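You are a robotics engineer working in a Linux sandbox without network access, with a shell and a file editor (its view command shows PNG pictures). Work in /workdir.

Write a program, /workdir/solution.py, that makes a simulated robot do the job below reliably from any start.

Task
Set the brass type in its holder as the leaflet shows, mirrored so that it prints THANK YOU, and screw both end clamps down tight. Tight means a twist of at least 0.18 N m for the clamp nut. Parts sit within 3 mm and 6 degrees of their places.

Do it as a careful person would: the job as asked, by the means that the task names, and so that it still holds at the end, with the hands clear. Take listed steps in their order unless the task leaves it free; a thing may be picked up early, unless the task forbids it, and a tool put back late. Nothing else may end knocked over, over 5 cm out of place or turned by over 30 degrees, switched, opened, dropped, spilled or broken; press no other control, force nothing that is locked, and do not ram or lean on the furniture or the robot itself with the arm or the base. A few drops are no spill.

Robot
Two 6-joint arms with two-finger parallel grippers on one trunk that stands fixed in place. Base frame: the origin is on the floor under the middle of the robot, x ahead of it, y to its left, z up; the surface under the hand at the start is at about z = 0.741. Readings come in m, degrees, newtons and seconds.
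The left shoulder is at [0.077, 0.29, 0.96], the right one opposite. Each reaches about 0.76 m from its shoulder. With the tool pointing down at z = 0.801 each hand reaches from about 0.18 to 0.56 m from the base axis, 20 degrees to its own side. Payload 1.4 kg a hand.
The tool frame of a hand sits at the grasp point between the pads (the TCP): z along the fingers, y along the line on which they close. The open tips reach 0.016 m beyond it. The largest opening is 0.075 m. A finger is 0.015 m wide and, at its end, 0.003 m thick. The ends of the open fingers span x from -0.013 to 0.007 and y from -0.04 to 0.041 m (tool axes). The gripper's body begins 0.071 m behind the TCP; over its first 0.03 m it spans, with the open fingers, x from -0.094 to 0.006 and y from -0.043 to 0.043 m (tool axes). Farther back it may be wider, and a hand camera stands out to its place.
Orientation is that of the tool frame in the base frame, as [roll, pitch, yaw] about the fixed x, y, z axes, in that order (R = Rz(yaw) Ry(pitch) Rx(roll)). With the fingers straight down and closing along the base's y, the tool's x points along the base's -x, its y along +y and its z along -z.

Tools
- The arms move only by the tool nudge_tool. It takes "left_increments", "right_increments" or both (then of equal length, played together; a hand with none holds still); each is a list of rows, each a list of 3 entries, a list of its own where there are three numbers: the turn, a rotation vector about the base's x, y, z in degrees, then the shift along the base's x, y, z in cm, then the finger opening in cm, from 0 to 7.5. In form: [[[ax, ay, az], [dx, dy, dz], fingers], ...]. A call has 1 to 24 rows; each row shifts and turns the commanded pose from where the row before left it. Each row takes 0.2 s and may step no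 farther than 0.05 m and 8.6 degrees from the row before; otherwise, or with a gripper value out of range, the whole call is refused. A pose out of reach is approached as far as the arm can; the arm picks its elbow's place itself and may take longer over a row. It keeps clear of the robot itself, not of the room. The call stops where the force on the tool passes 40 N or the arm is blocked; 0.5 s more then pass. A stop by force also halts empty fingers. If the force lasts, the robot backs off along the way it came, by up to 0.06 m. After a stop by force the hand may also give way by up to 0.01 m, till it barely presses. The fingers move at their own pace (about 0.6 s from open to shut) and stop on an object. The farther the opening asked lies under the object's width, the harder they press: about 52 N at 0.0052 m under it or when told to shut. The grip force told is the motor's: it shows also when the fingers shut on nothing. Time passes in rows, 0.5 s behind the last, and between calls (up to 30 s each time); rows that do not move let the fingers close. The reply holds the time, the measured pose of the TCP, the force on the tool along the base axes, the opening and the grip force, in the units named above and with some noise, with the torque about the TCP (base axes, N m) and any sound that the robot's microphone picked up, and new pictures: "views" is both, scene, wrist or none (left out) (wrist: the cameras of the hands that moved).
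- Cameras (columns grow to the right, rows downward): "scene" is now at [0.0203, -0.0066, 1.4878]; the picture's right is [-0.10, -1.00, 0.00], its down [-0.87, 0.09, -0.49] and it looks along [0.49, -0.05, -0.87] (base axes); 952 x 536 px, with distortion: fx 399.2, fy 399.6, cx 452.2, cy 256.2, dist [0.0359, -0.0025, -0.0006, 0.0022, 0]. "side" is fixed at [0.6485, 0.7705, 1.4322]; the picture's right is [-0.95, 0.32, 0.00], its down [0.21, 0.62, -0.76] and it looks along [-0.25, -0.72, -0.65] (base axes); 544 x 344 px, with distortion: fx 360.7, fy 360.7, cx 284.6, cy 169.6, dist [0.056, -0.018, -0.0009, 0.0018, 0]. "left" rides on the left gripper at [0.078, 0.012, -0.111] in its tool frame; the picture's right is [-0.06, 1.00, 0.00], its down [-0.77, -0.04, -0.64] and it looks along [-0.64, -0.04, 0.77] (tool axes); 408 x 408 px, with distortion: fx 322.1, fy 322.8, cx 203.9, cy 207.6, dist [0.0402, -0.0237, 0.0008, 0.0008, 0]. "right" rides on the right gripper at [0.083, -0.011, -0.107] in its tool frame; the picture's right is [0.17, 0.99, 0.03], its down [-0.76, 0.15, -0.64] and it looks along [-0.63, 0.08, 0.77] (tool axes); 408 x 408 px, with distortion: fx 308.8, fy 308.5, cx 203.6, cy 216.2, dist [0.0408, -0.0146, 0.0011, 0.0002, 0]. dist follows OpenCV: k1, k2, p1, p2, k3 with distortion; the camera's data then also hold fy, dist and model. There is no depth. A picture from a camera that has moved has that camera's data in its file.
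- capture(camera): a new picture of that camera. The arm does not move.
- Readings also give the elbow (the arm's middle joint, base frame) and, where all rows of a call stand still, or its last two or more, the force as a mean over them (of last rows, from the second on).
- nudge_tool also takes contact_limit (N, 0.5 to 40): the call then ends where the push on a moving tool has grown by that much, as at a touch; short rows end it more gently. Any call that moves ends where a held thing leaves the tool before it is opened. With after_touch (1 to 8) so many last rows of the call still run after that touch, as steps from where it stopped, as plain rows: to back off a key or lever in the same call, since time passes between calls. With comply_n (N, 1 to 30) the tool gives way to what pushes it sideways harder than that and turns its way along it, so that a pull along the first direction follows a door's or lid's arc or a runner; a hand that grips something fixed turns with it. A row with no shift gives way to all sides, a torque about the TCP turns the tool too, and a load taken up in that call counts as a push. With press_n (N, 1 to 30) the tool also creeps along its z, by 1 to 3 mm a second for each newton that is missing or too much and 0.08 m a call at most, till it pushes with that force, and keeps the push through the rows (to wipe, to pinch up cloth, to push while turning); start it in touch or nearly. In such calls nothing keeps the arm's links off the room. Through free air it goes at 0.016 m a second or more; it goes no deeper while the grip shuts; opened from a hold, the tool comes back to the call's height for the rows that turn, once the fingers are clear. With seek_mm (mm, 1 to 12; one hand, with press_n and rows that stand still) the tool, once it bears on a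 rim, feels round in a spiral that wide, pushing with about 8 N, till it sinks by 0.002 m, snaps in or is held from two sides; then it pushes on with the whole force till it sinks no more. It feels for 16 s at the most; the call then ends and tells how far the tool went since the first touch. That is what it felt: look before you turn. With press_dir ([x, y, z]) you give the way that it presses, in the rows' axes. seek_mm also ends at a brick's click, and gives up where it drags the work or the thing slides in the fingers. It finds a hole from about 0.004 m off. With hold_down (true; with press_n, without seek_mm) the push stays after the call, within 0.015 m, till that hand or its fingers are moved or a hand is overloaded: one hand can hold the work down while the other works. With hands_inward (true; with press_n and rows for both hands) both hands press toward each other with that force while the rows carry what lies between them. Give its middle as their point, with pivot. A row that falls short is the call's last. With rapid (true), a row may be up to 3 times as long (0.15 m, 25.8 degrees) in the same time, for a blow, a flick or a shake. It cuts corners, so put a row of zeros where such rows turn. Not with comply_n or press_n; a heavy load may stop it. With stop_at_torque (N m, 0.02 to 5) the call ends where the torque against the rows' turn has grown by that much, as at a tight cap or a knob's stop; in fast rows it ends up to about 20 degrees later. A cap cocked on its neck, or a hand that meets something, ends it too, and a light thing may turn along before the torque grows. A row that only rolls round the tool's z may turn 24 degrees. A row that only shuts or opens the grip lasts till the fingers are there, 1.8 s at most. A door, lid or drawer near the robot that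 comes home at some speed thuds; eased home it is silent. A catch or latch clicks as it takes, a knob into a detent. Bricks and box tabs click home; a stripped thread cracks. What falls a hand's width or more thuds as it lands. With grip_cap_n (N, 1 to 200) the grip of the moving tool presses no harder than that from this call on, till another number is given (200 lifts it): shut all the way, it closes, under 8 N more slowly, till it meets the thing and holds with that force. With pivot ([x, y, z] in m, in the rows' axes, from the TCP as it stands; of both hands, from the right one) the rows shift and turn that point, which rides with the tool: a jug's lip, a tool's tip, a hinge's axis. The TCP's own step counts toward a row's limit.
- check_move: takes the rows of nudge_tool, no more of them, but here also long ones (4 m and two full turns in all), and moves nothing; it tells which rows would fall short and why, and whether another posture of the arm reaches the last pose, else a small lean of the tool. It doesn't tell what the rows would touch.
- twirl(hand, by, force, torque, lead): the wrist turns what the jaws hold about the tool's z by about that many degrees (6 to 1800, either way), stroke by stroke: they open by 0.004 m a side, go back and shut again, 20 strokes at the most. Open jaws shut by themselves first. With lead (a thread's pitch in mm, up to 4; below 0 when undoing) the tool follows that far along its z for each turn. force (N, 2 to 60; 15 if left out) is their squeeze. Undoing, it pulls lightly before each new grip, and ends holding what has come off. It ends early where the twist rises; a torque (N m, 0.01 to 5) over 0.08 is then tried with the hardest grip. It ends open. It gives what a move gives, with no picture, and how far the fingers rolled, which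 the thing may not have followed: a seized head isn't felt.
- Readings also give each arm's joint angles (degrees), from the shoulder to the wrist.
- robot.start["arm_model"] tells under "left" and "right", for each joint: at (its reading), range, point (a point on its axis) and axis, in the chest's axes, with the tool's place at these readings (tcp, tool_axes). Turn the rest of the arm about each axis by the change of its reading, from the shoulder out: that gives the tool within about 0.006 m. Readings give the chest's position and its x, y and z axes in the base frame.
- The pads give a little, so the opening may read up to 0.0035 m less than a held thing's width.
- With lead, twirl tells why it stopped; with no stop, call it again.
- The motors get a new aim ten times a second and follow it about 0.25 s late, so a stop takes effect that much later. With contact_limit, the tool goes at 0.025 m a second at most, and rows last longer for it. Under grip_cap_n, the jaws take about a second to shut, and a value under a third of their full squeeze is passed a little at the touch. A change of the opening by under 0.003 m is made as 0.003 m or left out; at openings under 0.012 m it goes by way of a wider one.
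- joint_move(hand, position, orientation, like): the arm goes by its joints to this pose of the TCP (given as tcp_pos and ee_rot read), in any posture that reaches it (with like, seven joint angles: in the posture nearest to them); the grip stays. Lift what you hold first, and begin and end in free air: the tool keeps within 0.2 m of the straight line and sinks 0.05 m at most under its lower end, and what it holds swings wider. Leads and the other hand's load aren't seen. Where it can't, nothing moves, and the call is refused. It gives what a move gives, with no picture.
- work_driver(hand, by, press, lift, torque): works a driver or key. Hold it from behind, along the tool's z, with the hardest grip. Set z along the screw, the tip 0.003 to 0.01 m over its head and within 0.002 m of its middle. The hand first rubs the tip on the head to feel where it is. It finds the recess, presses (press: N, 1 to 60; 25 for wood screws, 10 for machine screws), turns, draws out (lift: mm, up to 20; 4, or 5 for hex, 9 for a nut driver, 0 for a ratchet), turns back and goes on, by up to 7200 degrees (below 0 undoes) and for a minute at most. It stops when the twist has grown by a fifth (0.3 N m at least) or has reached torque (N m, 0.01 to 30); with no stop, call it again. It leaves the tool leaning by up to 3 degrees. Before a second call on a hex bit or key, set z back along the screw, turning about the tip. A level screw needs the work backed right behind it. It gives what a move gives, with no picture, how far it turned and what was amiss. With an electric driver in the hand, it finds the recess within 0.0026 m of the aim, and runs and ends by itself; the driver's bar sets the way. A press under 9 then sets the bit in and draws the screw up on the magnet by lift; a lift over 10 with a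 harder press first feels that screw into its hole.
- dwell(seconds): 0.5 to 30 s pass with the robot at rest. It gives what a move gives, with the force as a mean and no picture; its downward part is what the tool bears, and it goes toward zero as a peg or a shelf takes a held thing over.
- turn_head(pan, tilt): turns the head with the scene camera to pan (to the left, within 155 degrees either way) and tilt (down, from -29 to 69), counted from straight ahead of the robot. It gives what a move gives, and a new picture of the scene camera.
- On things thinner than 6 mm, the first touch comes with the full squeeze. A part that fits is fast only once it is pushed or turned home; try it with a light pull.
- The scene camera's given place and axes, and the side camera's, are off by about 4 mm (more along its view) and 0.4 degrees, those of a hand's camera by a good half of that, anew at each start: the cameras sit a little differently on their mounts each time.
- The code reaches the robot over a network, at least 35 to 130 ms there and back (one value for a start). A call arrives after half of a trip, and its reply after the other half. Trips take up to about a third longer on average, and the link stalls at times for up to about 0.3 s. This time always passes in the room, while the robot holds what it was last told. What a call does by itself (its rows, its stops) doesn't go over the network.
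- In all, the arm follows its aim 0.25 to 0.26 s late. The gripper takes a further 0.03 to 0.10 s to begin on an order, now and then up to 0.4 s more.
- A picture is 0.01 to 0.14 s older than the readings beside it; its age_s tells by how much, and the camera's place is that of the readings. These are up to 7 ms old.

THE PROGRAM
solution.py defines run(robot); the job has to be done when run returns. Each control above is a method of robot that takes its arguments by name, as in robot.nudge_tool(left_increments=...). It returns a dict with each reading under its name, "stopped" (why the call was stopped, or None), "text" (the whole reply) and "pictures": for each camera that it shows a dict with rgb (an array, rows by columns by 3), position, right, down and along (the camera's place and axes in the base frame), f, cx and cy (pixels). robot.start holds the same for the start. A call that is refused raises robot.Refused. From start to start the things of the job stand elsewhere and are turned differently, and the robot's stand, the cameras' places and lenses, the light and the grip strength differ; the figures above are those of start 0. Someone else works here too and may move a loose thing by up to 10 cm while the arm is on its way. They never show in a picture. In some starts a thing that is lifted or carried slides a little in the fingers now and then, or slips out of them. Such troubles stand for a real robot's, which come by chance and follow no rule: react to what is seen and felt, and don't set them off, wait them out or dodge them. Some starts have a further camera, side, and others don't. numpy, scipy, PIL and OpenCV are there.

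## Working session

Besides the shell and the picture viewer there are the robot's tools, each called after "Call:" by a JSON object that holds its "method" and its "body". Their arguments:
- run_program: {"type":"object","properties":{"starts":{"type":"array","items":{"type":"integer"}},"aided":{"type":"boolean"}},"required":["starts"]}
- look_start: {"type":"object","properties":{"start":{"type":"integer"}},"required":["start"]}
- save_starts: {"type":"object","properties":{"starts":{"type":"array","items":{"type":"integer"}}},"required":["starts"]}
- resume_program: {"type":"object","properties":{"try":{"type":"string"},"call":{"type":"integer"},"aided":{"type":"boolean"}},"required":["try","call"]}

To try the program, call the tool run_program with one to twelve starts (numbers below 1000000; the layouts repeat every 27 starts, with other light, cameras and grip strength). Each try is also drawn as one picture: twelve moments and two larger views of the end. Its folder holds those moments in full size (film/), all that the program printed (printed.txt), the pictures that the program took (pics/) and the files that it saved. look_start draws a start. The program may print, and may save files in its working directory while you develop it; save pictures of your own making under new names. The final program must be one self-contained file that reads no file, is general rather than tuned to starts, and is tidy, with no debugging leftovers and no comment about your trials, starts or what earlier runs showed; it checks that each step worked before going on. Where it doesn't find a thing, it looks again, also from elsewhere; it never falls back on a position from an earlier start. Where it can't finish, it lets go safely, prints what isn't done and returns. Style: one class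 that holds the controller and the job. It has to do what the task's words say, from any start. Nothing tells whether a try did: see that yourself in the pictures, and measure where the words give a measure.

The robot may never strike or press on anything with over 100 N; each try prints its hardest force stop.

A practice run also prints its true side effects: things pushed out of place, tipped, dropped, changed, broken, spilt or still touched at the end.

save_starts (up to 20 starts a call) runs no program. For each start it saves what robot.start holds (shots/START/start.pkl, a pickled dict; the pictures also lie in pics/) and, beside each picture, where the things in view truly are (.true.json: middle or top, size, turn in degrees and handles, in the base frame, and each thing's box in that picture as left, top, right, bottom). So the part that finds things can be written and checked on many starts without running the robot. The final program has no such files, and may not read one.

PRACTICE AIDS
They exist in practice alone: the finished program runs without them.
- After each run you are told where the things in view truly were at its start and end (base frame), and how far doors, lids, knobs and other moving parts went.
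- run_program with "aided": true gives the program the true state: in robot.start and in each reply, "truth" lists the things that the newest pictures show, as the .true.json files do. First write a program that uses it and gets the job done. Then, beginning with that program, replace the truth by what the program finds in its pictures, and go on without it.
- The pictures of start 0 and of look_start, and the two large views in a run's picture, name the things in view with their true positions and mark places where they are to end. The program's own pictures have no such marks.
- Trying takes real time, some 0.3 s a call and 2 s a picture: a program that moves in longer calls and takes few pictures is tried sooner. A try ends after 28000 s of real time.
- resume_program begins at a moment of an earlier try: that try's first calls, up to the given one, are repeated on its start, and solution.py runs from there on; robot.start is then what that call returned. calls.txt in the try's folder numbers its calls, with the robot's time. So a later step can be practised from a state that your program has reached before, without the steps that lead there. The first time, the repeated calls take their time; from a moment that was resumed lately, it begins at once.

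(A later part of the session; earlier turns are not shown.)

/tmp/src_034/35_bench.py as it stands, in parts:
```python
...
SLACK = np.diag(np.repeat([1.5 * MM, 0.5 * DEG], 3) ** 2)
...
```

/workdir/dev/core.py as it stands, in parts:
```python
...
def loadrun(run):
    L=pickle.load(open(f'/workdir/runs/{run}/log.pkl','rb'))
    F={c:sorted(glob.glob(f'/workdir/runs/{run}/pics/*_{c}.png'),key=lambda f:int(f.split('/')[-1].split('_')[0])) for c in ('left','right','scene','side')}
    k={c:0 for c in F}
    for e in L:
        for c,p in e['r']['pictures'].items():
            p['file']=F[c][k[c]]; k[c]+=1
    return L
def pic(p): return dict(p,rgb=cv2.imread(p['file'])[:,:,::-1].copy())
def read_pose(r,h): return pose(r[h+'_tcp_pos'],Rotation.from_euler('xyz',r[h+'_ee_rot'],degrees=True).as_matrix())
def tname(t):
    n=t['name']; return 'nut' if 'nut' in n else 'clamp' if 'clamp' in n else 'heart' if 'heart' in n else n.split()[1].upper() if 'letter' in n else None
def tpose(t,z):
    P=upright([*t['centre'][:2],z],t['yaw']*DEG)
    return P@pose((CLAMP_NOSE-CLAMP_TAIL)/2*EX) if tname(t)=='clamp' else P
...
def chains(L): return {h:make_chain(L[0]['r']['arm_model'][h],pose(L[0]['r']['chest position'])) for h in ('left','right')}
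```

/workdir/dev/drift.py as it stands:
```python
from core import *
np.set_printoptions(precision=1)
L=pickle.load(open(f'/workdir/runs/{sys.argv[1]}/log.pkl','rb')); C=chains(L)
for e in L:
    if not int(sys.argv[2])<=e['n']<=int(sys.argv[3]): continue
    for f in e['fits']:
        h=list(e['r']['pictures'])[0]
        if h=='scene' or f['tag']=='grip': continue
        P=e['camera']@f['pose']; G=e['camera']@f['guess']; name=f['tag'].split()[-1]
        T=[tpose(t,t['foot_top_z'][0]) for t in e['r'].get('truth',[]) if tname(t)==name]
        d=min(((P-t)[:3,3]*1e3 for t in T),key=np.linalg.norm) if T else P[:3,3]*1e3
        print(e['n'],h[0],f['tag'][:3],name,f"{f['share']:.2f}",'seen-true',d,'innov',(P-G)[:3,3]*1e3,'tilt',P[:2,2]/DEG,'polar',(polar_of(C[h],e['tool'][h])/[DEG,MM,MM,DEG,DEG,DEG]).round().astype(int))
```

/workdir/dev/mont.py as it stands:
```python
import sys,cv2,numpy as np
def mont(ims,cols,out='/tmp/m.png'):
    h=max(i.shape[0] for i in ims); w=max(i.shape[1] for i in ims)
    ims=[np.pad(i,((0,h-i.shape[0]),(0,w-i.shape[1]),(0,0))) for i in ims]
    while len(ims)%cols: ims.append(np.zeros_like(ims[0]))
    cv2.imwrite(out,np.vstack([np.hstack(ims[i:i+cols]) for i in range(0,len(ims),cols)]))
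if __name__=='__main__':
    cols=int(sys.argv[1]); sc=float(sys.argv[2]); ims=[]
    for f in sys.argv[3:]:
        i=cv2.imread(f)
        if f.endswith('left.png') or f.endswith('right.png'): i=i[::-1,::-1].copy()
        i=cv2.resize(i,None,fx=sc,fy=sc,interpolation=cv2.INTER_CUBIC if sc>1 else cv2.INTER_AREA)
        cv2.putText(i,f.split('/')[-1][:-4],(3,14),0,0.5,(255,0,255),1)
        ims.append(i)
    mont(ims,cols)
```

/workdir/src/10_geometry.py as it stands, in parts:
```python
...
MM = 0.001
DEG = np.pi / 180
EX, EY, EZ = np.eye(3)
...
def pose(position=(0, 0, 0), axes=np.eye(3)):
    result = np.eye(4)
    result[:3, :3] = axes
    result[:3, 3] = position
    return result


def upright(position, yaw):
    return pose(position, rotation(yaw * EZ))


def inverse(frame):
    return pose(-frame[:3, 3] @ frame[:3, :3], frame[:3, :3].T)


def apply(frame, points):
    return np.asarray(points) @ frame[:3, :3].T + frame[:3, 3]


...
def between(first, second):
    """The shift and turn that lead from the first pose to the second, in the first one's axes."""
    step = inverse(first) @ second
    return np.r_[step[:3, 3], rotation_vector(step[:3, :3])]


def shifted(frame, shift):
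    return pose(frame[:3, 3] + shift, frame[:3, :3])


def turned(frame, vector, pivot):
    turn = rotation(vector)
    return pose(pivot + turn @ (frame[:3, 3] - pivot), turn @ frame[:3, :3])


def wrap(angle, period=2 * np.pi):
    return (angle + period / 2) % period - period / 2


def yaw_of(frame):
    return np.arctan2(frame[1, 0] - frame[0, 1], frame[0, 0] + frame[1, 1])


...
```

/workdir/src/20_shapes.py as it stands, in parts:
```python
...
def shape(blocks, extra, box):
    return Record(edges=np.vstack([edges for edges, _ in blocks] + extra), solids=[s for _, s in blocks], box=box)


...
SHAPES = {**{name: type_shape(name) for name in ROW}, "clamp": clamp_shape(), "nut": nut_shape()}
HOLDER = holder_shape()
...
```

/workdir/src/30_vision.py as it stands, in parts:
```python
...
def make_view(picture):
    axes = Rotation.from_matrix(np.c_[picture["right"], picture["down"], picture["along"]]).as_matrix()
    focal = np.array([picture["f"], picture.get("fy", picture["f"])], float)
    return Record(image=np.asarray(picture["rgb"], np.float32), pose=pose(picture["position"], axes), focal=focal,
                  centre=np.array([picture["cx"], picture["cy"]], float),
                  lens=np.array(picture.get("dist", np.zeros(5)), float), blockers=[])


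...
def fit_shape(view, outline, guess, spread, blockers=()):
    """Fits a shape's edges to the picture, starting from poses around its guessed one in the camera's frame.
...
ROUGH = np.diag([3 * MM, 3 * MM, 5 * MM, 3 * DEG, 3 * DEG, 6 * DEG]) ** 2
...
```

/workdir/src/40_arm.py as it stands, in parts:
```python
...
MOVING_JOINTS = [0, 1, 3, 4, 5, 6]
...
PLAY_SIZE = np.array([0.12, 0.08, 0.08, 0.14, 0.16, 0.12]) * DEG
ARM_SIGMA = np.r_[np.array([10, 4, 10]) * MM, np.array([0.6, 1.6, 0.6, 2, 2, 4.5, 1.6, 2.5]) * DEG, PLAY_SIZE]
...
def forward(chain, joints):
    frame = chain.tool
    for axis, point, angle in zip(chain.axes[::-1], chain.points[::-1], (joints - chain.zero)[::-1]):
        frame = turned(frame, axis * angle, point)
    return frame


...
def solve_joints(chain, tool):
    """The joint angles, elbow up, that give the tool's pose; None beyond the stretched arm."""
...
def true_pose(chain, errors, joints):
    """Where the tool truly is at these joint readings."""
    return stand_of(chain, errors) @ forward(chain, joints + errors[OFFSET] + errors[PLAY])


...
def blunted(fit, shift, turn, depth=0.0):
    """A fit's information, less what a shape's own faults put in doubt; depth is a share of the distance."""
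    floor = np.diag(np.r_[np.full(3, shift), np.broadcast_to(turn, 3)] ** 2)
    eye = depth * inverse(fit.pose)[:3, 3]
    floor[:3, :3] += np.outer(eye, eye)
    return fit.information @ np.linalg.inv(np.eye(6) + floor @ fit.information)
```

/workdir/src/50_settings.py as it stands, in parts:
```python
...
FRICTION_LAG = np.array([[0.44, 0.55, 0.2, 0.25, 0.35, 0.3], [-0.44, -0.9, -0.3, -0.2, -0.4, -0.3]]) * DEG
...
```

```bash
cd /workdir/dev; sed -n '/^\[746\]/,/^\[1060\]/p' ../runs/037_start54/notes.txt | grep -vE "lower|fit holder|odd" | cut -c1-100 | head -70
```

```text
[746]     fit track Y 0.94 51 [-1.2  0.  -1.4  0.1 -0.2 -1. ]
[746] SITS Y [ 0.6  0.1  0.   0.   0.  -1.3]
[746] CHECKPOINT advance O
[746] MOVE O right 180.0 22.0 0.0 True 1.18
[750]     fit track O 0.95 106 [ 0.2  1.7 -3.5  0.3 -0.5  0.2]
[752]     fit track O 0.94 109 [-1.1  0.6 -2.3  0.2 -1.2 -0.3]
[759]   grasp error [-0.3  0.3  0.8  0.2 -0.4  0.1]
[760]   width 20.0 21.0
[761]     fit grip 0.89 88 [-0.2 -0.  -0.2  0.2 -1.7  0.2]
[761]   moved by closing [-0.6 -0.7 -0.   0.1  0.  -0.2]
[765]     fit grip 0.93 89 [-1.  -0.1 -0.5  0.   0.3 -0.1]
[767]     fit grip 0.92 89 [-1.1 -0.1 -0.6  0.   0.4 -0.1]
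[767]   over [-2.  -2.6 28.7 -0.5 -0.2 -0.2]
[794]   touched down [ 0.3  0.1 -1.4  0.1 -1.5 -0.5]
[796]     fit grip 0.80 88 [-0.5 -0.  -0.3  0.  -0.   0.1]
[796]   eased [ 0.3 -0.1 -0.9  0.1 -1.5 -0.5]
[796]   grounded [ 1.7  0.  -0.   0.1 -1.5 -0.5]
[802]   touched down [-0.7 -0.   2.4 -0.2  0.5  0.5]
[804]     fit grip 0.75 88 [-0.5 -0.  -0.4  0.1 -0.3 -0. ]
[804]   eased [ 0.3 -0.5  1.2 -0.3  0.4  0.4]
[804]   grounded [-1.4 -0.6 -0.  -0.3  0.4  0.4]
[810]   touched down [ 0.2 -0.1  2.4 -0.3  0.2 -0. ]
[812]     fit grip 0.78 88 [-0.4  0.  -0.4  0.1 -0.4  0.1]
[812]   eased [ 0.6 -0.1  2.4 -0.2  0.1 -0.1]
[812]   grounded [-2.7 -0.3 -0.  -0.2  0.1 -0.1]
[818]   touched down [-2.3  1.1  2.2  0.5  0.4  0.4]
[820]     fit grip 0.84 89 [ 0.1 -0.1 -0.1 -0.  -0.4 -0.1]
[820]   eased [-2.8  0.4  2.   0.3  0.6  0.4]
[820]   grounded [-5.7  0.2 -0.   0.3  0.6  0.4]
[827]   touched down [-4.1  2.5  3.8  0.9  0.7  0.3]
[830]     fit grip 0.86 89 [-0.6 -0.  -0.4  0.1  0.2 -0. ]
[832]     fit grip 0.91 89 [-0.8 -0.  -0.4  0.1  0.4 -0. ]
[832]   over [-2.9 -0.2 29.3 -0.1 -0.3 -0.2]
[853]   touched down [-2.8  2.2 15.9  0.6 -0.6 -0.4]
[856]     fit grip 0.93 89 [-0.8 -0.1 -0.5  0.   0.1 -0.1]
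[858]     fit grip 0.93 89 [-0.9 -0.1 -0.5  0.   0.2 -0.1]
[858]   over [-3.5  2.3 38.9  0.2  0.4 -0.2]
[890]   touched down [-1.3  1.  16.   0.4  0.9 -0.6]
[893]     fit grip 0.93 89 [-0.9 -0.1 -0.5  0.   0.3 -0.1]
[895]     fit grip 0.90 88 [-0.5 -0.  -0.3  0.1  0.1 -0. ]
[895]   over [-3.7 -0.4 29.8 -0.  -0.2  0.1]
[916]   touched down [-2.8  1.3 13.7  0.5 -0.9  0.3]
[919]     fit grip 0.88 89 [-0.5 -0.  -0.3  0.1 -0.1 -0.1]
[921]     fit grip 0.92 90 [-1.  -0.1 -0.6  0.1  0.2 -0.1]
[921]   over [-5.2  3.  39.1  0.4  0.7  0.1]
[954]   touched down [-1.9  1.4 15.5  0.6  0.7  0.2]
[957]     fit grip 0.94 89 [-0.9 -0.1 -0.5  0.   0.2 -0.1]
[959]     fit grip 0.92 89 [-1.  -0.1 -0.5  0.   0.4 -0.2]
[959]   over [-3.9 -2.7 27.7 -0.5  0.  -0.1]
[986]   touched down [-2.6  1.9 13.7  0.8 -0.8 -0.4]
[986] SETBACK the O did not go into its seat
[986] CHECKPOINT advance O
[987] SETBACK a pose is beyond the right arm's reach
[987] CHECKPOINT advance O
[990]     fit grip 0.92 89 [-0.7 -0.1 -0.3  0.   0.4 -0.1]
[998]   touched down [-0.  -0.3 -4.7 -0.  -0.4 -0.1]
[1002]     fit track O 0.95 104 [ 4.2  0.8 -1.9 -0.7 -0.  -0.2]
[1002] MOVE O right 180.0 22.0 0.0 True 0.8
[1006]     fit track O 0.97 104 [ 0.   0.1 -1.5 -0.6 -0.4  0.1]
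[1008]     fit track O 0.92 106 [-0.1 -0.1 -1.  -0.7 -0.2  0.2]
[1014]   grasp error [-0.6 -0.5  0.1  0.5  0.3 -0. ]
[1015]   width 20.0 21.0
[1016]     fit grip 0.88 89 [-0.2 -0.3  0.1 -0.4 -0.5 -0.4]
[1016]   moved by closing [-0.5  0.4 -0.   0.4  0.  -0.2]
[1020]     fit grip 0.93 91 [-0.4 -0.1 -0.3 -0.2 -0.1 -0.2]
[1022]     fit grip 0.89 90 [-0.2 -0.1 -0.1 -0.2 -0.  -0.1]
[1022]   over [-3.   1.2 29.2 -0.2  0.  -0.1]
[1053]   touched down [-0.6  0.7 -2.6 -0.6 -0.3 -0. ]
[1055]     fit grip 0.79 91 [-0.7 -0.1 -0.5 -0.1 -0.2 -0.1]
[1055]   eased [-1.   0.  -2.  -0.7 -0.2  0.1]
```

```bash
cd /workdir/dev; grep -B1 -E "GATED" ../runs/037_start147/notes.txt | grep fit | cut -c1-100 | head -24; grep -E "MOVE|SWEEP|SETBACK|search" ../runs/037_start147/notes.txt | head -20| cut -c1-100; python3 drift.py 037_start147 0 260 | cut -c1-140
```

```text
[299]     fit holder 1.00 80 [-2.7 -5.6  3.   0.8  0.   0.2]
[321]     fit holder 1.00 84 [-2.4 -4.6  2.8  0.7  0.   0.1]
[343]     fit holder 0.99 83 [-2.4 -4.6  3.1  0.7  0.1  0.1]
[505]     fit holder 0.93 134 [-1.6 -3.4  3.2  0.   0.4  0.4]
[524]     fit holder 0.74 152 [ 0.3 -4.1  7.  -0.2 -0.2  0.1]
[526]     fit holder 0.75 141 [-0.5 -4.3  5.3 -0.4  0.   0.1]
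[548]     fit holder 0.63 153 [-1.1 -3.7  6.2 -0.1  0.2 -0. ]
[594]     fit holder 0.76 138 [-1.3 -4.6  5.8 -0.3  0.   0.1]
[613]     fit holder 0.63 156 [-0.8 -3.7  6.2 -0.2  0.1 -0. ]
[615]     fit holder 0.72 143 [-0.2 -3.9  5.4 -0.4  0.1  0. ]
[638]     fit holder 0.70 140 [-1.9 -4.7  5.4 -0.6 -0.2  0.1]
[693]     fit holder 0.61 154 [-1.3 -3.9  6.4 -0.2  0.2  0.1]
[695]     fit holder 0.72 151 [-0.6 -3.9  6.4 -0.3  0.1  0.1]
[720]     fit holder 0.68 153 [-1.  -3.2  5.6 -0.1  0.3  0. ]
[818]     fit holder 0.72 142 [-0.1 -4.2  5.4 -0.5 -0.   0.1]
[842]     fit holder 0.74 139 [-0.2 -3.9  5.2 -0.2 -0.   0.1]
[863]     fit holder 0.73 139 [-1.7 -4.9  6.  -0.2 -0.   0.2]
[887]     fit holder 0.74 137 [-1.3 -4.9  5.4 -0.4  0.1  0.4]
[906]     fit holder 0.67 152 [-1.1 -4.3  6.5 -0.2  0.1  0.1]
[908]     fit holder 0.71 148 [-0.2 -3.5  5.9 -0.4 -0.   0. ]
[929]     fit holder 0.67 149 [-1.7 -4.   5.9 -0.   0.3  0. ]
[931]     fit holder 0.73 140 [-0.6 -4.4  5.5 -0.3 -0.   0.1]
[1030]     fit holder 0.78 148 [-1.  -3.1  5.8 -0.4 -0.1  0. ]
[53] MOVE heart left 90.0 36.0 0.0 False 6.47
[81] SWEEP H left [-21.2 698.5 754.   97.6  -0.  -55. ] [-18.7 -77.8   0. ] 32.17
[102] MOVE H right 240.0 55.0 4.0 False 20.86
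[106]     fit search H 0.78 104 [ 12.8 -10.8   6.3  -0.3  -1.    1.4]
[108]     fit search H 0.69 103 [-1.2  7.9 -0.2 -0.1 -1.1 -1.1]
[129] MOVE clamp right 180.0 22.0 0.0 True 0.85
[212] MOVE nut right 90.0 22.0 0.0 True 2.43
[255] SETBACK the nut was not gripped
[263] SETBACK the nut was not gripped
[271] SETBACK the nut was not gripped
[279] SETBACK the nut was not gripped
[390] MOVE T right 180.0 29.0 0.0 True 2.71
[488] MOVE H right 0.0 29.0 5.5 True 3.89
[738] SETBACK the H did not go into its seat
[752] MOVE H right 0.0 29.0 5.5 True 3.92
[999] SETBACK the H did not go into its seat
[1013] MOVE H right 0.0 29.0 5.5 True 3.93
[1282] SETBACK the H did not go into its seat
[1296] MOVE H right 0.0 29.0 5.5 True 3.93
[1553] SETBACK the H did not go into its seat
6 l hol holder 0.99 seen-true [551.    2.5 762.2] innov [ 18.2 -14.7   8.9] tilt [-3.3  3.1] polar [-25 498 890   0  21   0]
8 l hol holder 0.99 seen-true [534.3  15.7 750.3] innov [-1.8 -0.  -1.3] tilt [0.5 0.1] polar [-21 501 861  60  22   0]
10 l hol holder 0.98 seen-true [536.2  14.6 751.3] innov [ 0.3 -1.  -0.3] tilt [0.5 0.5] polar [-31 498 842 -50  22   0]
15 r hol holder 0.99 seen-true [537.9   4.2 740.6] innov [  1.5 -11.3 -10.5] tilt [4.2 0. ] polar [ 28 498 891   0  22   0]
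17 r hol holder 1.00 seen-true [538.6  16.8 754. ] innov [-0.3  3.1  3. ] tilt [-0.2 -0.2] polar [ 24 499 861 -60  21   0]
19 r hol holder 0.98 seen-true [540.4  13.1 748.9] innov [ 1.3 -1.3 -2. ] tilt [0.7 0.1] polar [ 33 500 841  50  22   0]
24 r hol holder 0.99 seen-true [540.   14.6 750.1] innov [ 0.9 -1.9  0. ] tilt [0.1 0. ] polar [ 37 499 821   0  15   1]
24 r rec T 0.99 seen-true [-6.7 -1.8  4.4] innov [0. 0. 0.] tilt [3.4 2.3] polar [ 37 499 821   0  15   1]
26 r hol holder 1.00 seen-true [539.5  14.4 750.7] innov [-1.1 -2.  -0.3] tilt [ 0.2 -0. ] polar [ 43 439 824   0   0   0]
26 r rec A 0.99 seen-true [-2.7 -0.5  1.1] innov [0. 0. 0.] tilt [-0.1  0.7] polar [ 43 439 824   0   0   0]
28 r hol holder 0.83 seen-true [539.5  14.9 750.4] innov [-5.2  2.7  3. ] tilt [-0.3  0.5] polar [ 15 505 823   0  14   0]
28 r rec K 0.96 seen-true [-5.   3.5  2.2] innov [0. 0. 0.] tilt [-0.1 -0.3] polar [ 15 505 823   0  14   0]
30 r hol holder 0.93 seen-true [539.   14.4 751. ] innov [ 0.2 -6.  -4.3] tilt [ 0.1 -0.2] polar [ 15 342 826   0   0   0]
30 r rec nut 1.00 seen-true [-3.9  0.7  1.1] innov [0. 0. 0.] tilt [ 0.5 -0.4] polar [ 15 342 826   0   0   0]
32 r rec O 0.95 seen-true [-7.7  5.1  1.2] innov [0. 0. 0.] tilt [1.1 0. ] polar [ -1 449 824   0   0   0]
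34 r rec clamp 0.99 seen-true [-5.1  3.7  2.5] innov [0. 0. 0.] tilt [-0.7  0.8] polar [-12 451 825   0   0   0]
38 l rec H 0.91 seen-true [-2.2 -0.6  1.2] innov [0. 0. 0.] tilt [ 0.7 -0.8] polar [-23 639 823   0  40   0]
40 l hol holder 0.99 seen-true [539.5  15.  750.6] innov [-0.2  0.7  0.6] tilt [-0.  0.] polar [-30 442 821   0   0   0]
40 l rec clamp 0.96 seen-true [-4.7 -1.6  1.9] innov [0. 0. 0.] tilt [0.5 1.1] polar [-30 442 821   0   0   0]
42 l rec heart 0.88 seen-true [ 4.4 -3.8  2. ] innov [0. 0. 0.] tilt [ 1.2 -0.5] polar [-15 603 826  -1  28   1]
44 l rec N 0.96 seen-true [-0.5 -2.   1.6] innov [0. 0. 0.] tilt [-0.9  0.4] polar [ -2 586 823   0  28   0]
46 l rec U 0.89 seen-true [ 0.5 -1.3  1.5] innov [0. 0. 0.] tilt [ 0.8 -0.2] polar [  0 534 823   0  15   0]
48 l rec Y 0.87 seen-true [-2.  -3.4 -2.8] innov [0. 0. 0.] tilt [0.5 3.3] polar [  0 354 825   0   0   0]
50 l rec nut 1.00 seen-true [-4.6  0.   3.4] innov [0. 0. 0.] tilt [-0.4 -0.2] polar [ 10 427 825   0   0   0]
56 l tra heart 0.86 seen-true [-0.7 -2.4 -0.1] innov [-5.3  0.9 -2.1] tilt [ 0.8 -0.7] polar [-15 606 798 -24  36   0]
58 l tra heart 0.88 seen-true [ 0.7 -2.4  2.4] innov [-0.7  0.2  0. ] tilt [ 0.3 -0.5] polar [-15 601 772 -25  36   0]
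71 l hol holder 0.99 seen-true [540.   14.1 746.9] innov [ 0.3 -0.6 -3.3] tilt [ 1.9 -0.4] polar [-49 392 790   4  35   0]
81 l hol holder 0.94 seen-true [540.   14.8 750.1] innov [ 0.3 -2.4 -1.2] tilt [ 0.9 -0.1] polar [-49 395 795   4  36   0]
81 l tra heart 0.93 seen-true [-3.5 -3.   1.3] innov [ 0.4  0.8 -1.3] tilt [ 1.  -0.6] polar [-49 395 795   4  36   0]
85 l tra H 0.81 seen-true [-3.  -0.9  1.4] innov [-2.3  0.9 -1. ] tilt [1.1 0. ] polar [-21 700 791  98   0 -56]
87 l tra H 0.85 seen-true [-3.1 -1.2  2.2] innov [-0.8  0.  -0.2] tilt [ 0.8 -0. ] polar [-21 697 760  98   0 -55]
100 r rec H 0.90 seen-true [-4.7  3.9  4. ] innov [0. 0. 0.] tilt [ 0.8 -0.5] polar [ 21 609 820   0  40   0]
106 r sea H 0.78 seen-true [-13.1  18.3   8.7] innov [-8.9 14.1  6.3] tilt [ 0.8 -0.6] polar [ 21 676 799  21  55   0]
108 r sea H 0.69 seen-true [-14.2   9.5   7.8] innov [-1.1 -7.9 -0.2] tilt [ 1.1 -0.4] polar [ 23 670 772  21  55   0]
108 r tra H 0.60 seen-true [-9.7 14.7  7.8] innov [ 3.4 -2.7 -0.2] tilt [ 0.9 -0.3] polar [ 23 670 772  21  55   0]
119 r hol holder 0.86 seen-true [540.4  11.2 750.2] innov [-0.3 -2.6  0.4] tilt [-1.1  0.4] polar [ 25 330 788 -71  54   0]
129 r hol holder 0.95 seen-true [540.9  13.7 749.4] innov [ 0.3  0.3 -0.6] tilt [-0.3  0.1] polar [ 25 335 797 -70  56   1]
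129 r tra H 0.85 seen-true [-1.1 -4.4  2.6] innov [ 0.7 -1.5  0.8] tilt [0.7 0.6] polar [ 25 335 797 -70  56   1]
133 r tra clamp 0.94 seen-true [-2.1 -2.6  1.5] innov [ 4.1 -4.5 -0.6] tilt [-1.6  0.1] polar [-11 450 789 -84  22   0]
135 r tra clamp 0.98 seen-true [-3.  -3.1 -1.4] innov [ 0.8 -3.5 -3.4] tilt [-0.6  0.7] polar [-11 451 766 -84  22   0]
149 r hol holder 0.92 seen-true [537.2  17.5 751.2] innov [-3.2  2.9  1.5] tilt [ 0.7 -0.1] polar [ 22 508 811  62  22   0]
151 r hol holder 0.95 seen-true [540.5  14.2 749.1] innov [ 0.  -0.3 -0.7] tilt [0.5 0.1] polar [ 23 506 794  62  22   0]
166 r hol holder 0.98 seen-true [538.5  17.2 749.9] innov [-2.   2.6  0.1] tilt [0.5 0. ] polar [ 23 504 806  62  22   1]
168 r hol holder 0.96 seen-true [540.9  13.7 749.4] innov [ 0.4 -0.9 -0.4] tilt [0.4 0.1] polar [ 23 504 789  62  22   1]
183 r hol holder 0.95 seen-true [538.4  16.8 750.8] innov [-2.2  2.2  1. ] tilt [ 0.4 -0. ] polar [ 23 506 807  62  22   0]
185 r hol holder 0.96 seen-true [540.9  13.5 749.1] innov [ 0.2 -1.1 -0.7] tilt [0.4 0.1] polar [ 23 507 795  62  22   0]
208 r hol holder 0.93 seen-true [539.   16.1 750.4] innov [-1.6  1.5  0.5] tilt [ 0.2 -0.1] polar [ 23 508 768  62  21   1]
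212 r hol holder 0.94 seen-true [540.6  14.3 750.2] innov [-1.6  0.3  1.9] tilt [0.  0.1] polar [ 23 508 795  62  21   1]
212 r tra clamp 0.86 seen-true [-4.5 -0.1  1.8] innov [ 0.4 -0.1 -0.3] tilt [0.7 0.5] polar [ 23 508 795  62  21   1]
216 r tra nut 1.00 seen-true [-5.3 -4.3  1. ] innov [-1.4 -4.  -1.1] tilt [ 0.3 -0.5] polar [ 14 342 789  76  22   0]
218 r tra nut 1.00 seen-true [-5.2 -2.   1.8] innov [-1.1 -1.2 -0.2] tilt [ 0.4 -0.5] polar [ 15 340 764  76  22   0]
228 r hol holder 0.99 seen-true [541.3  15.4 748.9] innov [ 0.9  0.6 -0.9] tilt [ 0.3 -0.2] polar [ 22 507 816  47  22   0]
230 r hol holder 0.96 seen-true [541.   14.6 749.4] innov [ 0.5 -0.2 -0.4] tilt [ 0.4 -0.1] polar [ 22 508 800  47  22   0]
253 r hol holder 0.46 seen-true [534.8  16.6 747.3] innov [-5.6  1.8 -2.5] tilt [ 0.3 -0.2] polar [ 22 508 798  77  15   0]
```

```bash
cd /workdir/dev; cat t_replay.py; cat t_play.py | head -40
```

```text
from core import *
U6=np.array([1e3]*3+[57.3]*3); np.set_printoptions(precision=1)
ims=[]; S=[]
for run in sys.argv[1:]:
    L=loadrun(run)
    for e in L:
        best={}
        for n,guess,spread,bl in e.get('args',[]):
            if n not in ROW: continue
            (h,p),=e['r']['pictures'].items(); v=make_view(pic(p)); f=fit_shape(v,SHAPES[n],guess,spread,bl)
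            if n not in best or f.share>best[n][0].share: best[n]=(f,guess,v)
        for n,(f,guess,v) in best.items():
            S.append(f.share)
            if f.share<.8:
                print(run,e['n'],n,round(f.share,2),f.count,between(guess,f.pose)*U6)
                c=apply(guess,SHAPES[n].box.mean(0)); ims.append(draw(v,[f],4,np.r_[project(v,c),v.focal[0]*.022/c[2]],220))
print(len(S),np.mean(S))
if ims: mont(ims[:12],6)
from core import *
D=pickle.load(open('meas2.pkl','rb'))
for s in (0,2,12,19):
  for h in ('left','right'):
    S=[d for d in D if d['s']==s and d['h']==h and d['qc'] is not None]
    P=np.array([d['play'] for d in S])/DEG; E=np.array([d['qc']-d['q'] for d in S])/DEG; G=np.array([d['load'] for d in S]); o=''
    for j in (0,1,2,3,4,5):
        A=np.c_[np.ones(len(S)),np.clip(E[:,j]/.3,-1,1),np.tanh(G[:,j]/.03) if j in (3,4) else 0*G[:,j]]; c=np.linalg.lstsq(A,P[:,j],rcond=None)[0]
        o+=f' |J{j+1} {P[:,j].std():.2f}>{(P[:,j]-A@c).std():.2f} d{c[1]:+.2f}'+(f' g{c[2]:+.2f}' if j in (3,4) else '')
    print(s,h[0],len(S),o)
S=[d for d in D if d['s']==12 and d['h']=='left']
for d in S: print([m[0] for m in d['M']],(d['play']/DEG).round(2),((d['qc']-d['q'])/DEG).round(1),d['load'][3:5].round(2),[(between(f.pose,inverse(d['cam'])@P)[3:]/DEG).round(1) for n,P,f in d['M'] if n!='holder'][:1])
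```

```bash
cd /workdir/dev; nproc; cat > m_data.py <<'E'
from core import *
from multiprocessing import Pool
def motors_of(r,h,ch):
    c=np.array(r[h+'_joint angles'])[MOVING_JOINTS]*DEG; m=solve_joints(ch,read_pose(r,h))
    return c if m is None or np.abs(m-c).max()>.4*DEG else m
def work(run):
    L=loadrun(run); C=chains(L); M={h:motors_of(L[0]['r'],h,C[h]) for h in C}; cmd=dict(M); hist={h:[M[h]] for h in C}; D=[]; F={h:np.zeros(6) for h in C}
    for e in L[1:]:
        r=e['r']
        for h in C:
            if h+'_tcp_pos' not in r: continue
            rows=e['kw'].get(h+'_increments')
            if rows and not r.get('stopped'):
                T=forward(C[h],cmd[h]); m=M[h]
                for a,d,_ in rows:
                    T=shifted(turned(T,np.array(a)*DEG,T[:3,3]),np.array(d)/100); c=solve_joints(C[h],T)
                    if c is not None and len(rows)>2: m=np.clip(m,c-1.3*FRICTION_LAG[0],c-1.3*FRICTION_LAG[1]); hist[h].append(m)
            M[h]=motors_of(r,h,C[h]); hist[h].append(M[h]); F[h]=np.r_[r[h+'_force'],r[h+'_wrist_torque']]
            if e['name']=='joint_move' and e['kw']['hand']==h: cmd[h]=solve_joints(C[h],pose(e['kw']['position'],Rotation.from_euler('xyz',e['kw']['orientation'],degrees=True).as_matrix()))
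        if 'cmd' in e: cmd=dict(e['cmd'])
        ms=[]; v=None
        for f in e['fits']:
            (h,p),=r['pictures'].items()
            if h=='scene' or f['tag']=='grip' or f['share']<.78: continue
            name=f['tag'].split()[-1]; v=v or make_view(pic(p)); bl=[a for a in e['args'] if a[0]==name][0][3]
            g=fit_shape(v,HOLDER if name=='holder' else SHAPES[name],f['pose'],SLACK if name=='holder' else ROUGH,bl)
            if g.share<.78: continue
            if name=='holder': I=blunted(g,.15*MM,.15*DEG); t=None
            else:
                P=e['camera']@g.pose; T=[tpose(t,t['foot_top_z'][0]) for t in r.get('truth',[]) if tname(t)==name and t['tilt']<2]
                if not T: continue
                t=min(T,key=lambda t:np.linalg.norm((P-t)[:3,3]))
                if np.linalg.norm((P-t)[:3,3])>.025 or t[2,3]>e['holder'][2,3]-.004: continue
                dy=wrap(yaw_of(P)-yaw_of(t)); t=t@upright(0,dy if name=='nut' else dy-wrap(dy,np.pi))
                I=blunted(g,.35*MM,np.array([2,2,1e4 if name=='nut' else .6])*DEG,.008)
            w,V=np.linalg.eigh((I+I.T)/2); ms.append((name,t,g.pose,(V*np.sqrt(w.clip(0))).T))
        if ms: D.append(dict(n=e['n'],h=h,m=M[h],c=cmd[h],k=len(hist[h])-1,ms=ms,mount=e['mount'][h],q=e['q'][h],F=F[h],holder=e['holder'],width=e['width'][h]))
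    H=D[-1]['holder']; mounts={d['h']:d['mount'] for d in D}
    sig=np.r_[ARM_SIGMA[:11],ARM_SIGMA[:11],.01,.01,.01,.05]; x=np.zeros(26)
    def res(d,x,tw=np.zeros(6)):
        a=x[:11] if d['h']=='left' else x[11:22]; T=true_pose(C[d['h']],np.r_[a,np.zeros(6)],d['q']); d['T']=T
        cam=shifted(turned(T,tw[3:],T[:3,3]),tw[:3])@inverse(mounts[d['h']])
        return np.concatenate([W@between(p,inverse(cam)@(H@upright(x[22:25],x[25]) if t is None else t)) for _,t,p,W in d['ms']])
    for it in range(4):
        A=np.diag(1/sig**2); b=-x/sig**2
        for d in D:
            r=res(d,x); J=np.zeros((len(r),26)); o=0 if d['h']=='left' else 11
            for k in [*range(o,o+11),22,23,24,25]: J[:,k]=(res(d,x+1e-6*np.eye(26)[k])-r)/1e-6
            Jp=J[:,o+5:o+11]*PLAY_SIZE; Si=np.linalg.inv(np.eye(len(r))+Jp@Jp.T)
            A+=J.T@Si@J; b-=J.T@Si@r; d.update(r=r,Js=J[:,o:o+5],Jq=J[:,o+5:o+11],Jh=J[:,22:],x=x.copy())
            if it==3: d['Jc']=np.array([(res(d,x,1e-6*u)-r)/1e-6 for u in np.eye(6)]).T
        x=x+np.linalg.solve(A,b)
    return run,dict(D=D,C=C,hist={h:np.array(v) for h,v in hist.items()},x=D[0]['x'])
if __name__=='__main__':
    runs=[r.split('/')[-1] for r in sorted(glob.glob('/workdir/runs/03[247]_*'))]
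    with Pool(4) as p: R=dict(p.map(work,runs,1))
    pickle.dump(R,open('mdata.pkl','wb')); np.set_printoptions(precision=1,linewidth=220)
    U=np.array(([1e3]*3+[1/DEG]*8)*2)
    for k,v in sorted(R.items(),key=lambda kv:int(kv[0].split('start')[1])%27): print(k,int(k.split('start')[1])%27,len(v['D']),(v['x'][:22]*U)[:11],(v['x'][:22]*U)[11:])
E
export OMP_NUM_THREADS=1; time python3 m_data.py
```

```text
2
037_start54 0 157 [10.5 -1.  -1.1  0.2 -1.3  0.1  1.7 -0.5  2.6 -0.  -2.9] [ 8.6 -4.6  2.8 -0.4 -1.4 -0.6  2.  -0.   1.5 -3.3 -2. ]
032_start28 1 126 [ 0.2 -1.9  1.   0.2 -0.8 -0.3  0.6  0.6 -0.4 -0.9 -2.7] [12.7 -5.9 -2.5 -0.1 -0.7 -0.5  1.  -0.5  3.6 -2.3  2.6]
037_start55 1 95 [ 0.4 -1.   2.4  0.3 -0.5 -0.2  0.6  0.4 -0.3 -0.9 -2.7] [12.7 -6.2  0.6  0.3 -1.1 -0.5  1.8 -0.4  3.  -2.4  2.7]
034_start29 2 127 [-8.2 -1.9  4.8  0.3 -1.4 -0.2  2.  -0.5 -1.7 -0.  -1.7] [ 8.   0.  -0.7  0.1 -1.4  0.   2.  -0.5  2.3 -0.  -0.7]
032_start30 3 127 [13.4  4.1 -1.4  0.2 -0.9 -0.2  1.3 -0.3  3.4 -1.3  1.7] [-12.    6.1   3.1  -0.1  -0.7   0.8   1.4  -0.8  -2.2   2.5  -3.8]
032_start31 4 125 [-7.7  1.5 -0.7  0.2 -1.  -0.8  1.3 -0.6 -1.2 -2.3  0.7] [-12.6   4.    3.   -0.3  -1.1   0.2   1.7  -0.6  -2.8   0.8  -4.6]
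032_start32 5 114 [-2.1  2.   1.   0.2 -0.5 -0.5  0.7 -0.  -0.5 -1.6  1.6] [10.5 -1.2  3.1 -0.1 -0.8 -0.   1.1  0.5  1.6 -0.6 -1.4]
032_start33 6 109 [ 8.4  0.3  0.2  0.  -1.   0.   1.6 -0.4  2.2  0.7  2.7] [ 5.3  3.4 -0.5 -0.2 -0.7  0.4  0.6  0.5  0.3  1.  -5.6]
037_start115 7 137 [ 6.9 -1.5  0.5 -0.3 -1.   0.1  1.9 -0.9  2.3  0.9 -0.1] [ 8.5  1.2 -0.1 -0.5 -0.7 -0.   1.2 -0.9  2.7 -0.5 -2.5]
034_start35 8 35 [ 0.2  1.3  0.6  0.5 -0.3 -0.6  0.7 -0.5  0.5 -2.2 -0.8] [ 2.2  0.6 -1.6 -0.1 -0.9  0.5  0.9 -0.2  1.   1.5  2.9]
037_start89 8 145 [ 0.1  0.8  1.2  0.7 -0.4 -0.7  0.7 -0.2  0.1 -2.4 -0.9] [ 1.6  0.1  2.4 -0.2 -0.9  0.4  1.3 -0.2  0.4  1.3  2.8]
034_start36 9 123 [ 5.5  0.4  2.7 -0.1 -1.8  0.2  2.5 -0.2  1.   0.2  0.1] [-8.8 -0.9  0.9 -0.1 -1.6  0.1  1.7 -0.2 -2.1 -0.1  0.8]
034_start37 10 117 [ 7.4 -1.4 -0.5  0.3 -1.2 -0.   1.5 -0.1  1.8 -0.  -1.4] [-7.1  1.   6.8 -0.2 -0.6  0.5  1.4 -0.1 -2.4  0.8 -2.6]
032_start38 11 133 [ 6.1 -0.3 -0.4  0.  -0.7  0.1  1.5 -0.9  2.4  0.4  0.6] [13.3 -4.3  5.1  0.1 -1.6  0.2  3.3 -1.   3.5 -0.5  2.5]
037_start147 12 346 [ 9.6  1.8  0.  -0.2 -1.7  0.5  3.5 -2.2  4.2  1.6  1. ] [-15.4   6.6  16.7  -0.5   0.7  -0.5   0.3   2.4  -7.4   1.3  -3.1]
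034_start40 13 118 [ 8.4  4.   1.3  0.  -0.6  0.3  1.1 -0.1  2.1  0.4  4.2] [ 2.1  0.3  1.  -0.1 -0.   0.1  0.5 -0.4  1.1  0.5  0.7]
034_start41 14 121 [-4.7 -0.1  4.   0.1 -0.8  0.1  1.2  0.  -1.5  0.2  0.3] [-4.8  2.   6.4 -0.5 -0.3 -0.   1.3 -0.5 -1.3 -0.4 -4.9]
037_start68 14 97 [-3.3 -0.2  2.8  0.2 -0.3  0.1  0.4  0.4 -1.4  0.3  0.4] [-6.3  1.9  5.  -0.1 -0.9 -0.   1.9 -0.6 -1.5 -0.2 -5. ]
034_start42 15 100 [-9.  -0.3  3.5  0.2 -0.4  0.4  1.1 -0.6 -1.9  1.   0.1] [ 0.5 -3.7 -0.5 -0.4 -1.1 -0.7  0.9  0.2 -0.1 -3.   1.9]
034_start43 16 116 [ 6.8  2.4  2.4  0.2 -0.5  0.2  1.3 -0.4  1.8  0.2  2.7] [ 6.7 -0.9  2.  -0.2 -0.9 -0.7  1.4 -0.1  1.5 -2.2 -1.1]
034_start44 17 131 [-12.3   2.9   3.3  -0.1  -1.2   0.1   1.9  -0.6  -2.7   0.3   3.6] [ 4.6  3.8  0.7  0.  -0.9 -0.   1.3 -0.   1.3  0.9 -0.1]
034_start45 18 128 [-10.4  -0.7   4.2   0.1  -0.8   0.6   1.4  -0.3  -2.7   2.6   3.6] [-5.7 -0.6  3.5 -0.2 -0.4 -0.2  1.3 -0.7 -1.  -1.1 -1.3]
034_start46 19 120 [14.2  3.9 -1.5 -0.  -0.9 -0.   1.5 -0.8  4.4 -0.5  1.5] [ 8.3  0.5 -0.6  0.1 -1.   0.1  1.2  0.1  1.8  0.6  0.5]
037_start47 20 102 [-9.2  4.6  0.1  0.4 -0.3 -0.5  0.1  0.2 -2.5 -2.8  0. ] [ 7.9 -0.   3.3 -0.3 -0.5 -0.   1.2 -0.2  1.5 -0.2 -0.9]
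034_start48 21 117 [-0.3 -4.5  0.7  0.2 -0.4  0.7  0.9 -0.6  0.5  1.7 -4.6] [-2.6  1.5  4.3 -0.1 -1.1  0.1  1.9 -0.3 -0.9  0.4 -1.3]
037_start49 22 125 [ 0.5 -4.6  2.8  0.  -0.9  0.8  1.5 -0.1 -0.1  3.  -1. ] [-2.8 -2.6  3.1 -0.  -1.  -0.4  1.6 -0.2 -0.9 -1.5  2.3]
037_start50 23 122 [-4.4  0.6  0.8  0.1 -0.5  0.3  1.3 -1.  -0.3  0.7  1.1] [-4.   2.8  0.  -0.2 -1.   0.1  1.2 -0.5 -0.5  0.7 -0.4]
037_start51 24 141 [-3.5  0.5  4.   0.5 -0.4 -0.1  0.7  0.2 -1.3 -0.3  1.5] [-1.9 -1.5  3.1 -0.2 -0.5 -0.4  1.3 -0.7 -0.  -1.5 -0.3]
037_start52 25 150 [-10.3  -2.1  -0.    0.1  -0.8   0.3   1.1  -0.6  -2.    1.3   1.3] [ 6.6  0.5  2.5 -0.5 -0.7  0.2  1.3 -0.4  1.5  0.5 -0.2]
037_start53 26 111 [-7.3 -0.   2.   0.6 -0.7 -0.4  1.1 -0.8 -1.1 -2.  -2.5] [12.3 -1.5  0.   0.3 -2.   0.3  3.4 -1.6  4.8  1.8  3. ]
real	1m30.929s
user	2m53.749s
sys	0m2.235s
```

```bash
cd /workdir/dev; cat > m_fit.py <<'E'
from core import *
np.set_printoptions(precision=2,linewidth=220)
R=pickle.load(open('mdata.pkl','rb'))
def hyst(H,w):
    h=H[0].copy(); out=[]
    for m in H: h=np.clip(h,m-w,m+w); out.append((m-h)/w)
    return np.array(out)
def frames(ch,q):
    T=np.eye(4); P=[];A=[]
    for ax,p,a in zip(ch.axes,ch.points,q-ch.zero):
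        P.append(apply(T,p)); A.append(T[:3,:3]@ax); T=turned(T,A[-1]*a,P[-1])
    return np.array(P),np.array(A),T@ch.tool
def load(ch,q):
    P,A,T=frames(ch,q); ms=[(1,(P[1]+P[2])/2,1.2),(2,(P[2]+P[3])/2,.8),(3,P[4],.4),(4,P[5],.4),(5,apply(T,[0,0,-.11]),.6),(5,apply(T,[.06,0,-.12]),.1)]
    return np.array([sum(np.cross(c-P[j],-9.8*m*EZ)@A[j] for k,c,m in ms if k>=j) for j in range(6)])
for v in R.values():
    S={h:hyst(v['hist'][h],.19*DEG) for h in v['C']}
    for d in v['D']: d['s']=S[d['h']][d['k']]; d['g']=load(v['C'][d['h']],d['q']); d['e']=(d['c']-d['m'])/DEG
Q0=np.array([.4,.8,1.3,.8,1.57,0])
def tw(d):
    R=d['T'][:3,:3]; return d['Jc']@np.kron(np.eye(2),R)
TERMS=dict(
 back=lambda d:d['Jq']*d['s']*.1*DEG,
 gain=lambda d:d['Jq']*(d['q']-Q0)*.01,
 gain2=lambda d:d['Jq']*(d['q']-Q0)**2*.01,
 sin=lambda d:np.c_[d['Jq']*np.sin(d['q']),d['Jq']*np.cos(d['q'])]*.01,
 flex=lambda d:d['Jq']*d['g']*np.array([0,.1,.1,.5,.5,2])*DEG,
 gback=lambda d:d['Jq']*np.tanh(d['g']/.05)*np.array([0,0,0,.1,.1,.1])*DEG,
 err=lambda d:d['Jq']*d['e']*.1*DEG,
 tpos=lambda d:tw(d)[:,:3]*MM, trot=lambda d:tw(d)[:,3:]*.3*DEG, brot=lambda d:d['Jc'][:,3:]*.5*DEG,
)
def fit(v,terms,play=PLAY_SIZE,sel=lambda d:True,fixed=None):
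    rows=[]
    for d in v['D']:
        if not sel(d): continue
        J=np.hstack([d['Js']*ARM_SIGMA[:5],d['Jq']*ARM_SIGMA[5:11]]+[TERMS[t](d) for t in terms]); o=0 if d['h']=='left' else 11
        r=d['r']-np.c_[d['Js'],d['Jq']]@v['x'][o:o+11]+(fixed(d) if fixed else 0)
        Jp=d['Jq']*play; W=np.linalg.inv(np.linalg.cholesky(np.eye(len(r))+Jp@Jp.T))
        rows.append((W@np.c_[J*(o==0),J*(o>0),d['Jh']*[.01,.01,.01,.05]],W@r))
    J=np.vstack([a for a,b in rows]); r=np.concatenate([b for a,b in rows]); A=J.T@J+np.eye(J.shape[1]); x=-np.linalg.solve(A,J.T@r)
    chi=((r+J@x)**2).sum()+x@x; n=(len(x)-4)//2
    return chi+np.linalg.slogdet(A)[1],chi/len(rows),x[:n],x[n:2*n],[((b+a@x)**2).sum() for a,b in rows]
if __name__=='__main__':
    base=sys.argv[1].split('+') if len(sys.argv)>1 else []
    B={k:fit(v,base) for k,v in R.items()}; print('base chi/view',np.array([b[1] for b in B.values()]).round(1))
    for t in TERMS:
        if t in base: continue
        F={k:fit(v,base+[t]) for k,v in R.items()}; g=np.array([B[k][0]-F[k][0] for k in R]); n=TERMS[t](R['037_start54']['D'][0]).shape[1]
        X=np.array([F[k][i][-n:] for k in R for i in (2,3)])
        print(t,'median gain',np.median(g).round(),'147:',round(B['037_start147'][0]-F['037_start147'][0]),'mean',X.mean(0),'std',X.std(0),'147r',F['037_start147'][3][-n:])
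E
python3 m_fit.py
```

```text
base chi/view [4.1 4.5 3.9 4.4 4.7 5.9 3.5 3.5 3.1 4.  3.6 4.7 3.3 4.5 3.6 4.6 5.2 3.3 4.1 9.8 3.6 3.5 3.5 3.1 3.4 6.5 3.8 3.8 4.1 2.9]
back median gain -10.0 147: 238 mean [ 0.12 -0.27 -0.23 -0.14 -0.51 -0.44] std [0.21 0.22 0.2  0.26 0.35 0.28] 147r [ 0.99  0.7  -0.13 -0.17 -2.2  -0.23]
gain median gain 8.0 147: 1069 mean [-0.22 -0.14 -0.61 -0.79 -0.49 -0.07] std [0.49 0.42 0.35 0.52 0.38 0.08] 147r [ 2.57  1.32 -2.53 -4.14 -2.   -0.12]
gain2 median gain -8.0 147: 888 mean [-0.14  0.36  0.01 -0.28  0.17  0.01] std [0.95 1.21 0.53 0.59 0.59 0.13] 147r [ 5.87  8.31 -1.28 -1.49  1.26 -0.02]
sin median gain 12.0 147: 1245 mean [-0.13 -0.07 -0.47 -0.5   0.01 -0.14  0.21  0.21  0.61  0.6   0.56 -0.06] std [0.35 0.71 0.78 0.41 0.53 0.11 0.72 0.8  0.39 0.48 0.37 0.32] 147r [ 0.86 -4.54 -0.38 -2.16 -1.74 -0.19 -4.13 -4.7   2.79  3.03  1.94  0.2 ]
flex median gain 14.0 147: 270 mean [ 0.    0.26  0.72  0.54 -0.4   0.2 ] std [0.   0.29 0.52 0.35 0.44 0.62] 147r [-0.    0.86  3.03  1.06 -0.19  0.09]
gback median gain 1.0 147: 41 mean [ 0.    0.    0.    0.51 -0.4   0.21] std [0.   0.   0.   0.4  0.43 0.62] 147r [-0.   -0.   -0.    0.22 -2.12  0.02]
err median gain 22.0 147: 267 mean [-0.03 -0.58 -0.44 -0.54 -0.77 -0.56] std [0.42 0.26 0.31 0.34 0.45 0.39] 147r [ 0.63 -0.92 -0.3   0.1  -2.1  -0.57]
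tpos median gain 4.0 147: 453 mean [ 0.01  0.05 -1.22] std [0.46 0.26 0.83] 147r [ 2.36  0.06 -3.16]
trot median gain -3.0 147: 29 mean [ 0.02  0.25 -0.12] std [0.35 0.35 0.79] 147r [-0.9   0.11 -2.26]
brot median gain -1.0 147: 83 mean [ 0.24  0.02 -0.01] std [0.72 0.51 0.45] 147r [ 0.64 -0.6   1.85]
```

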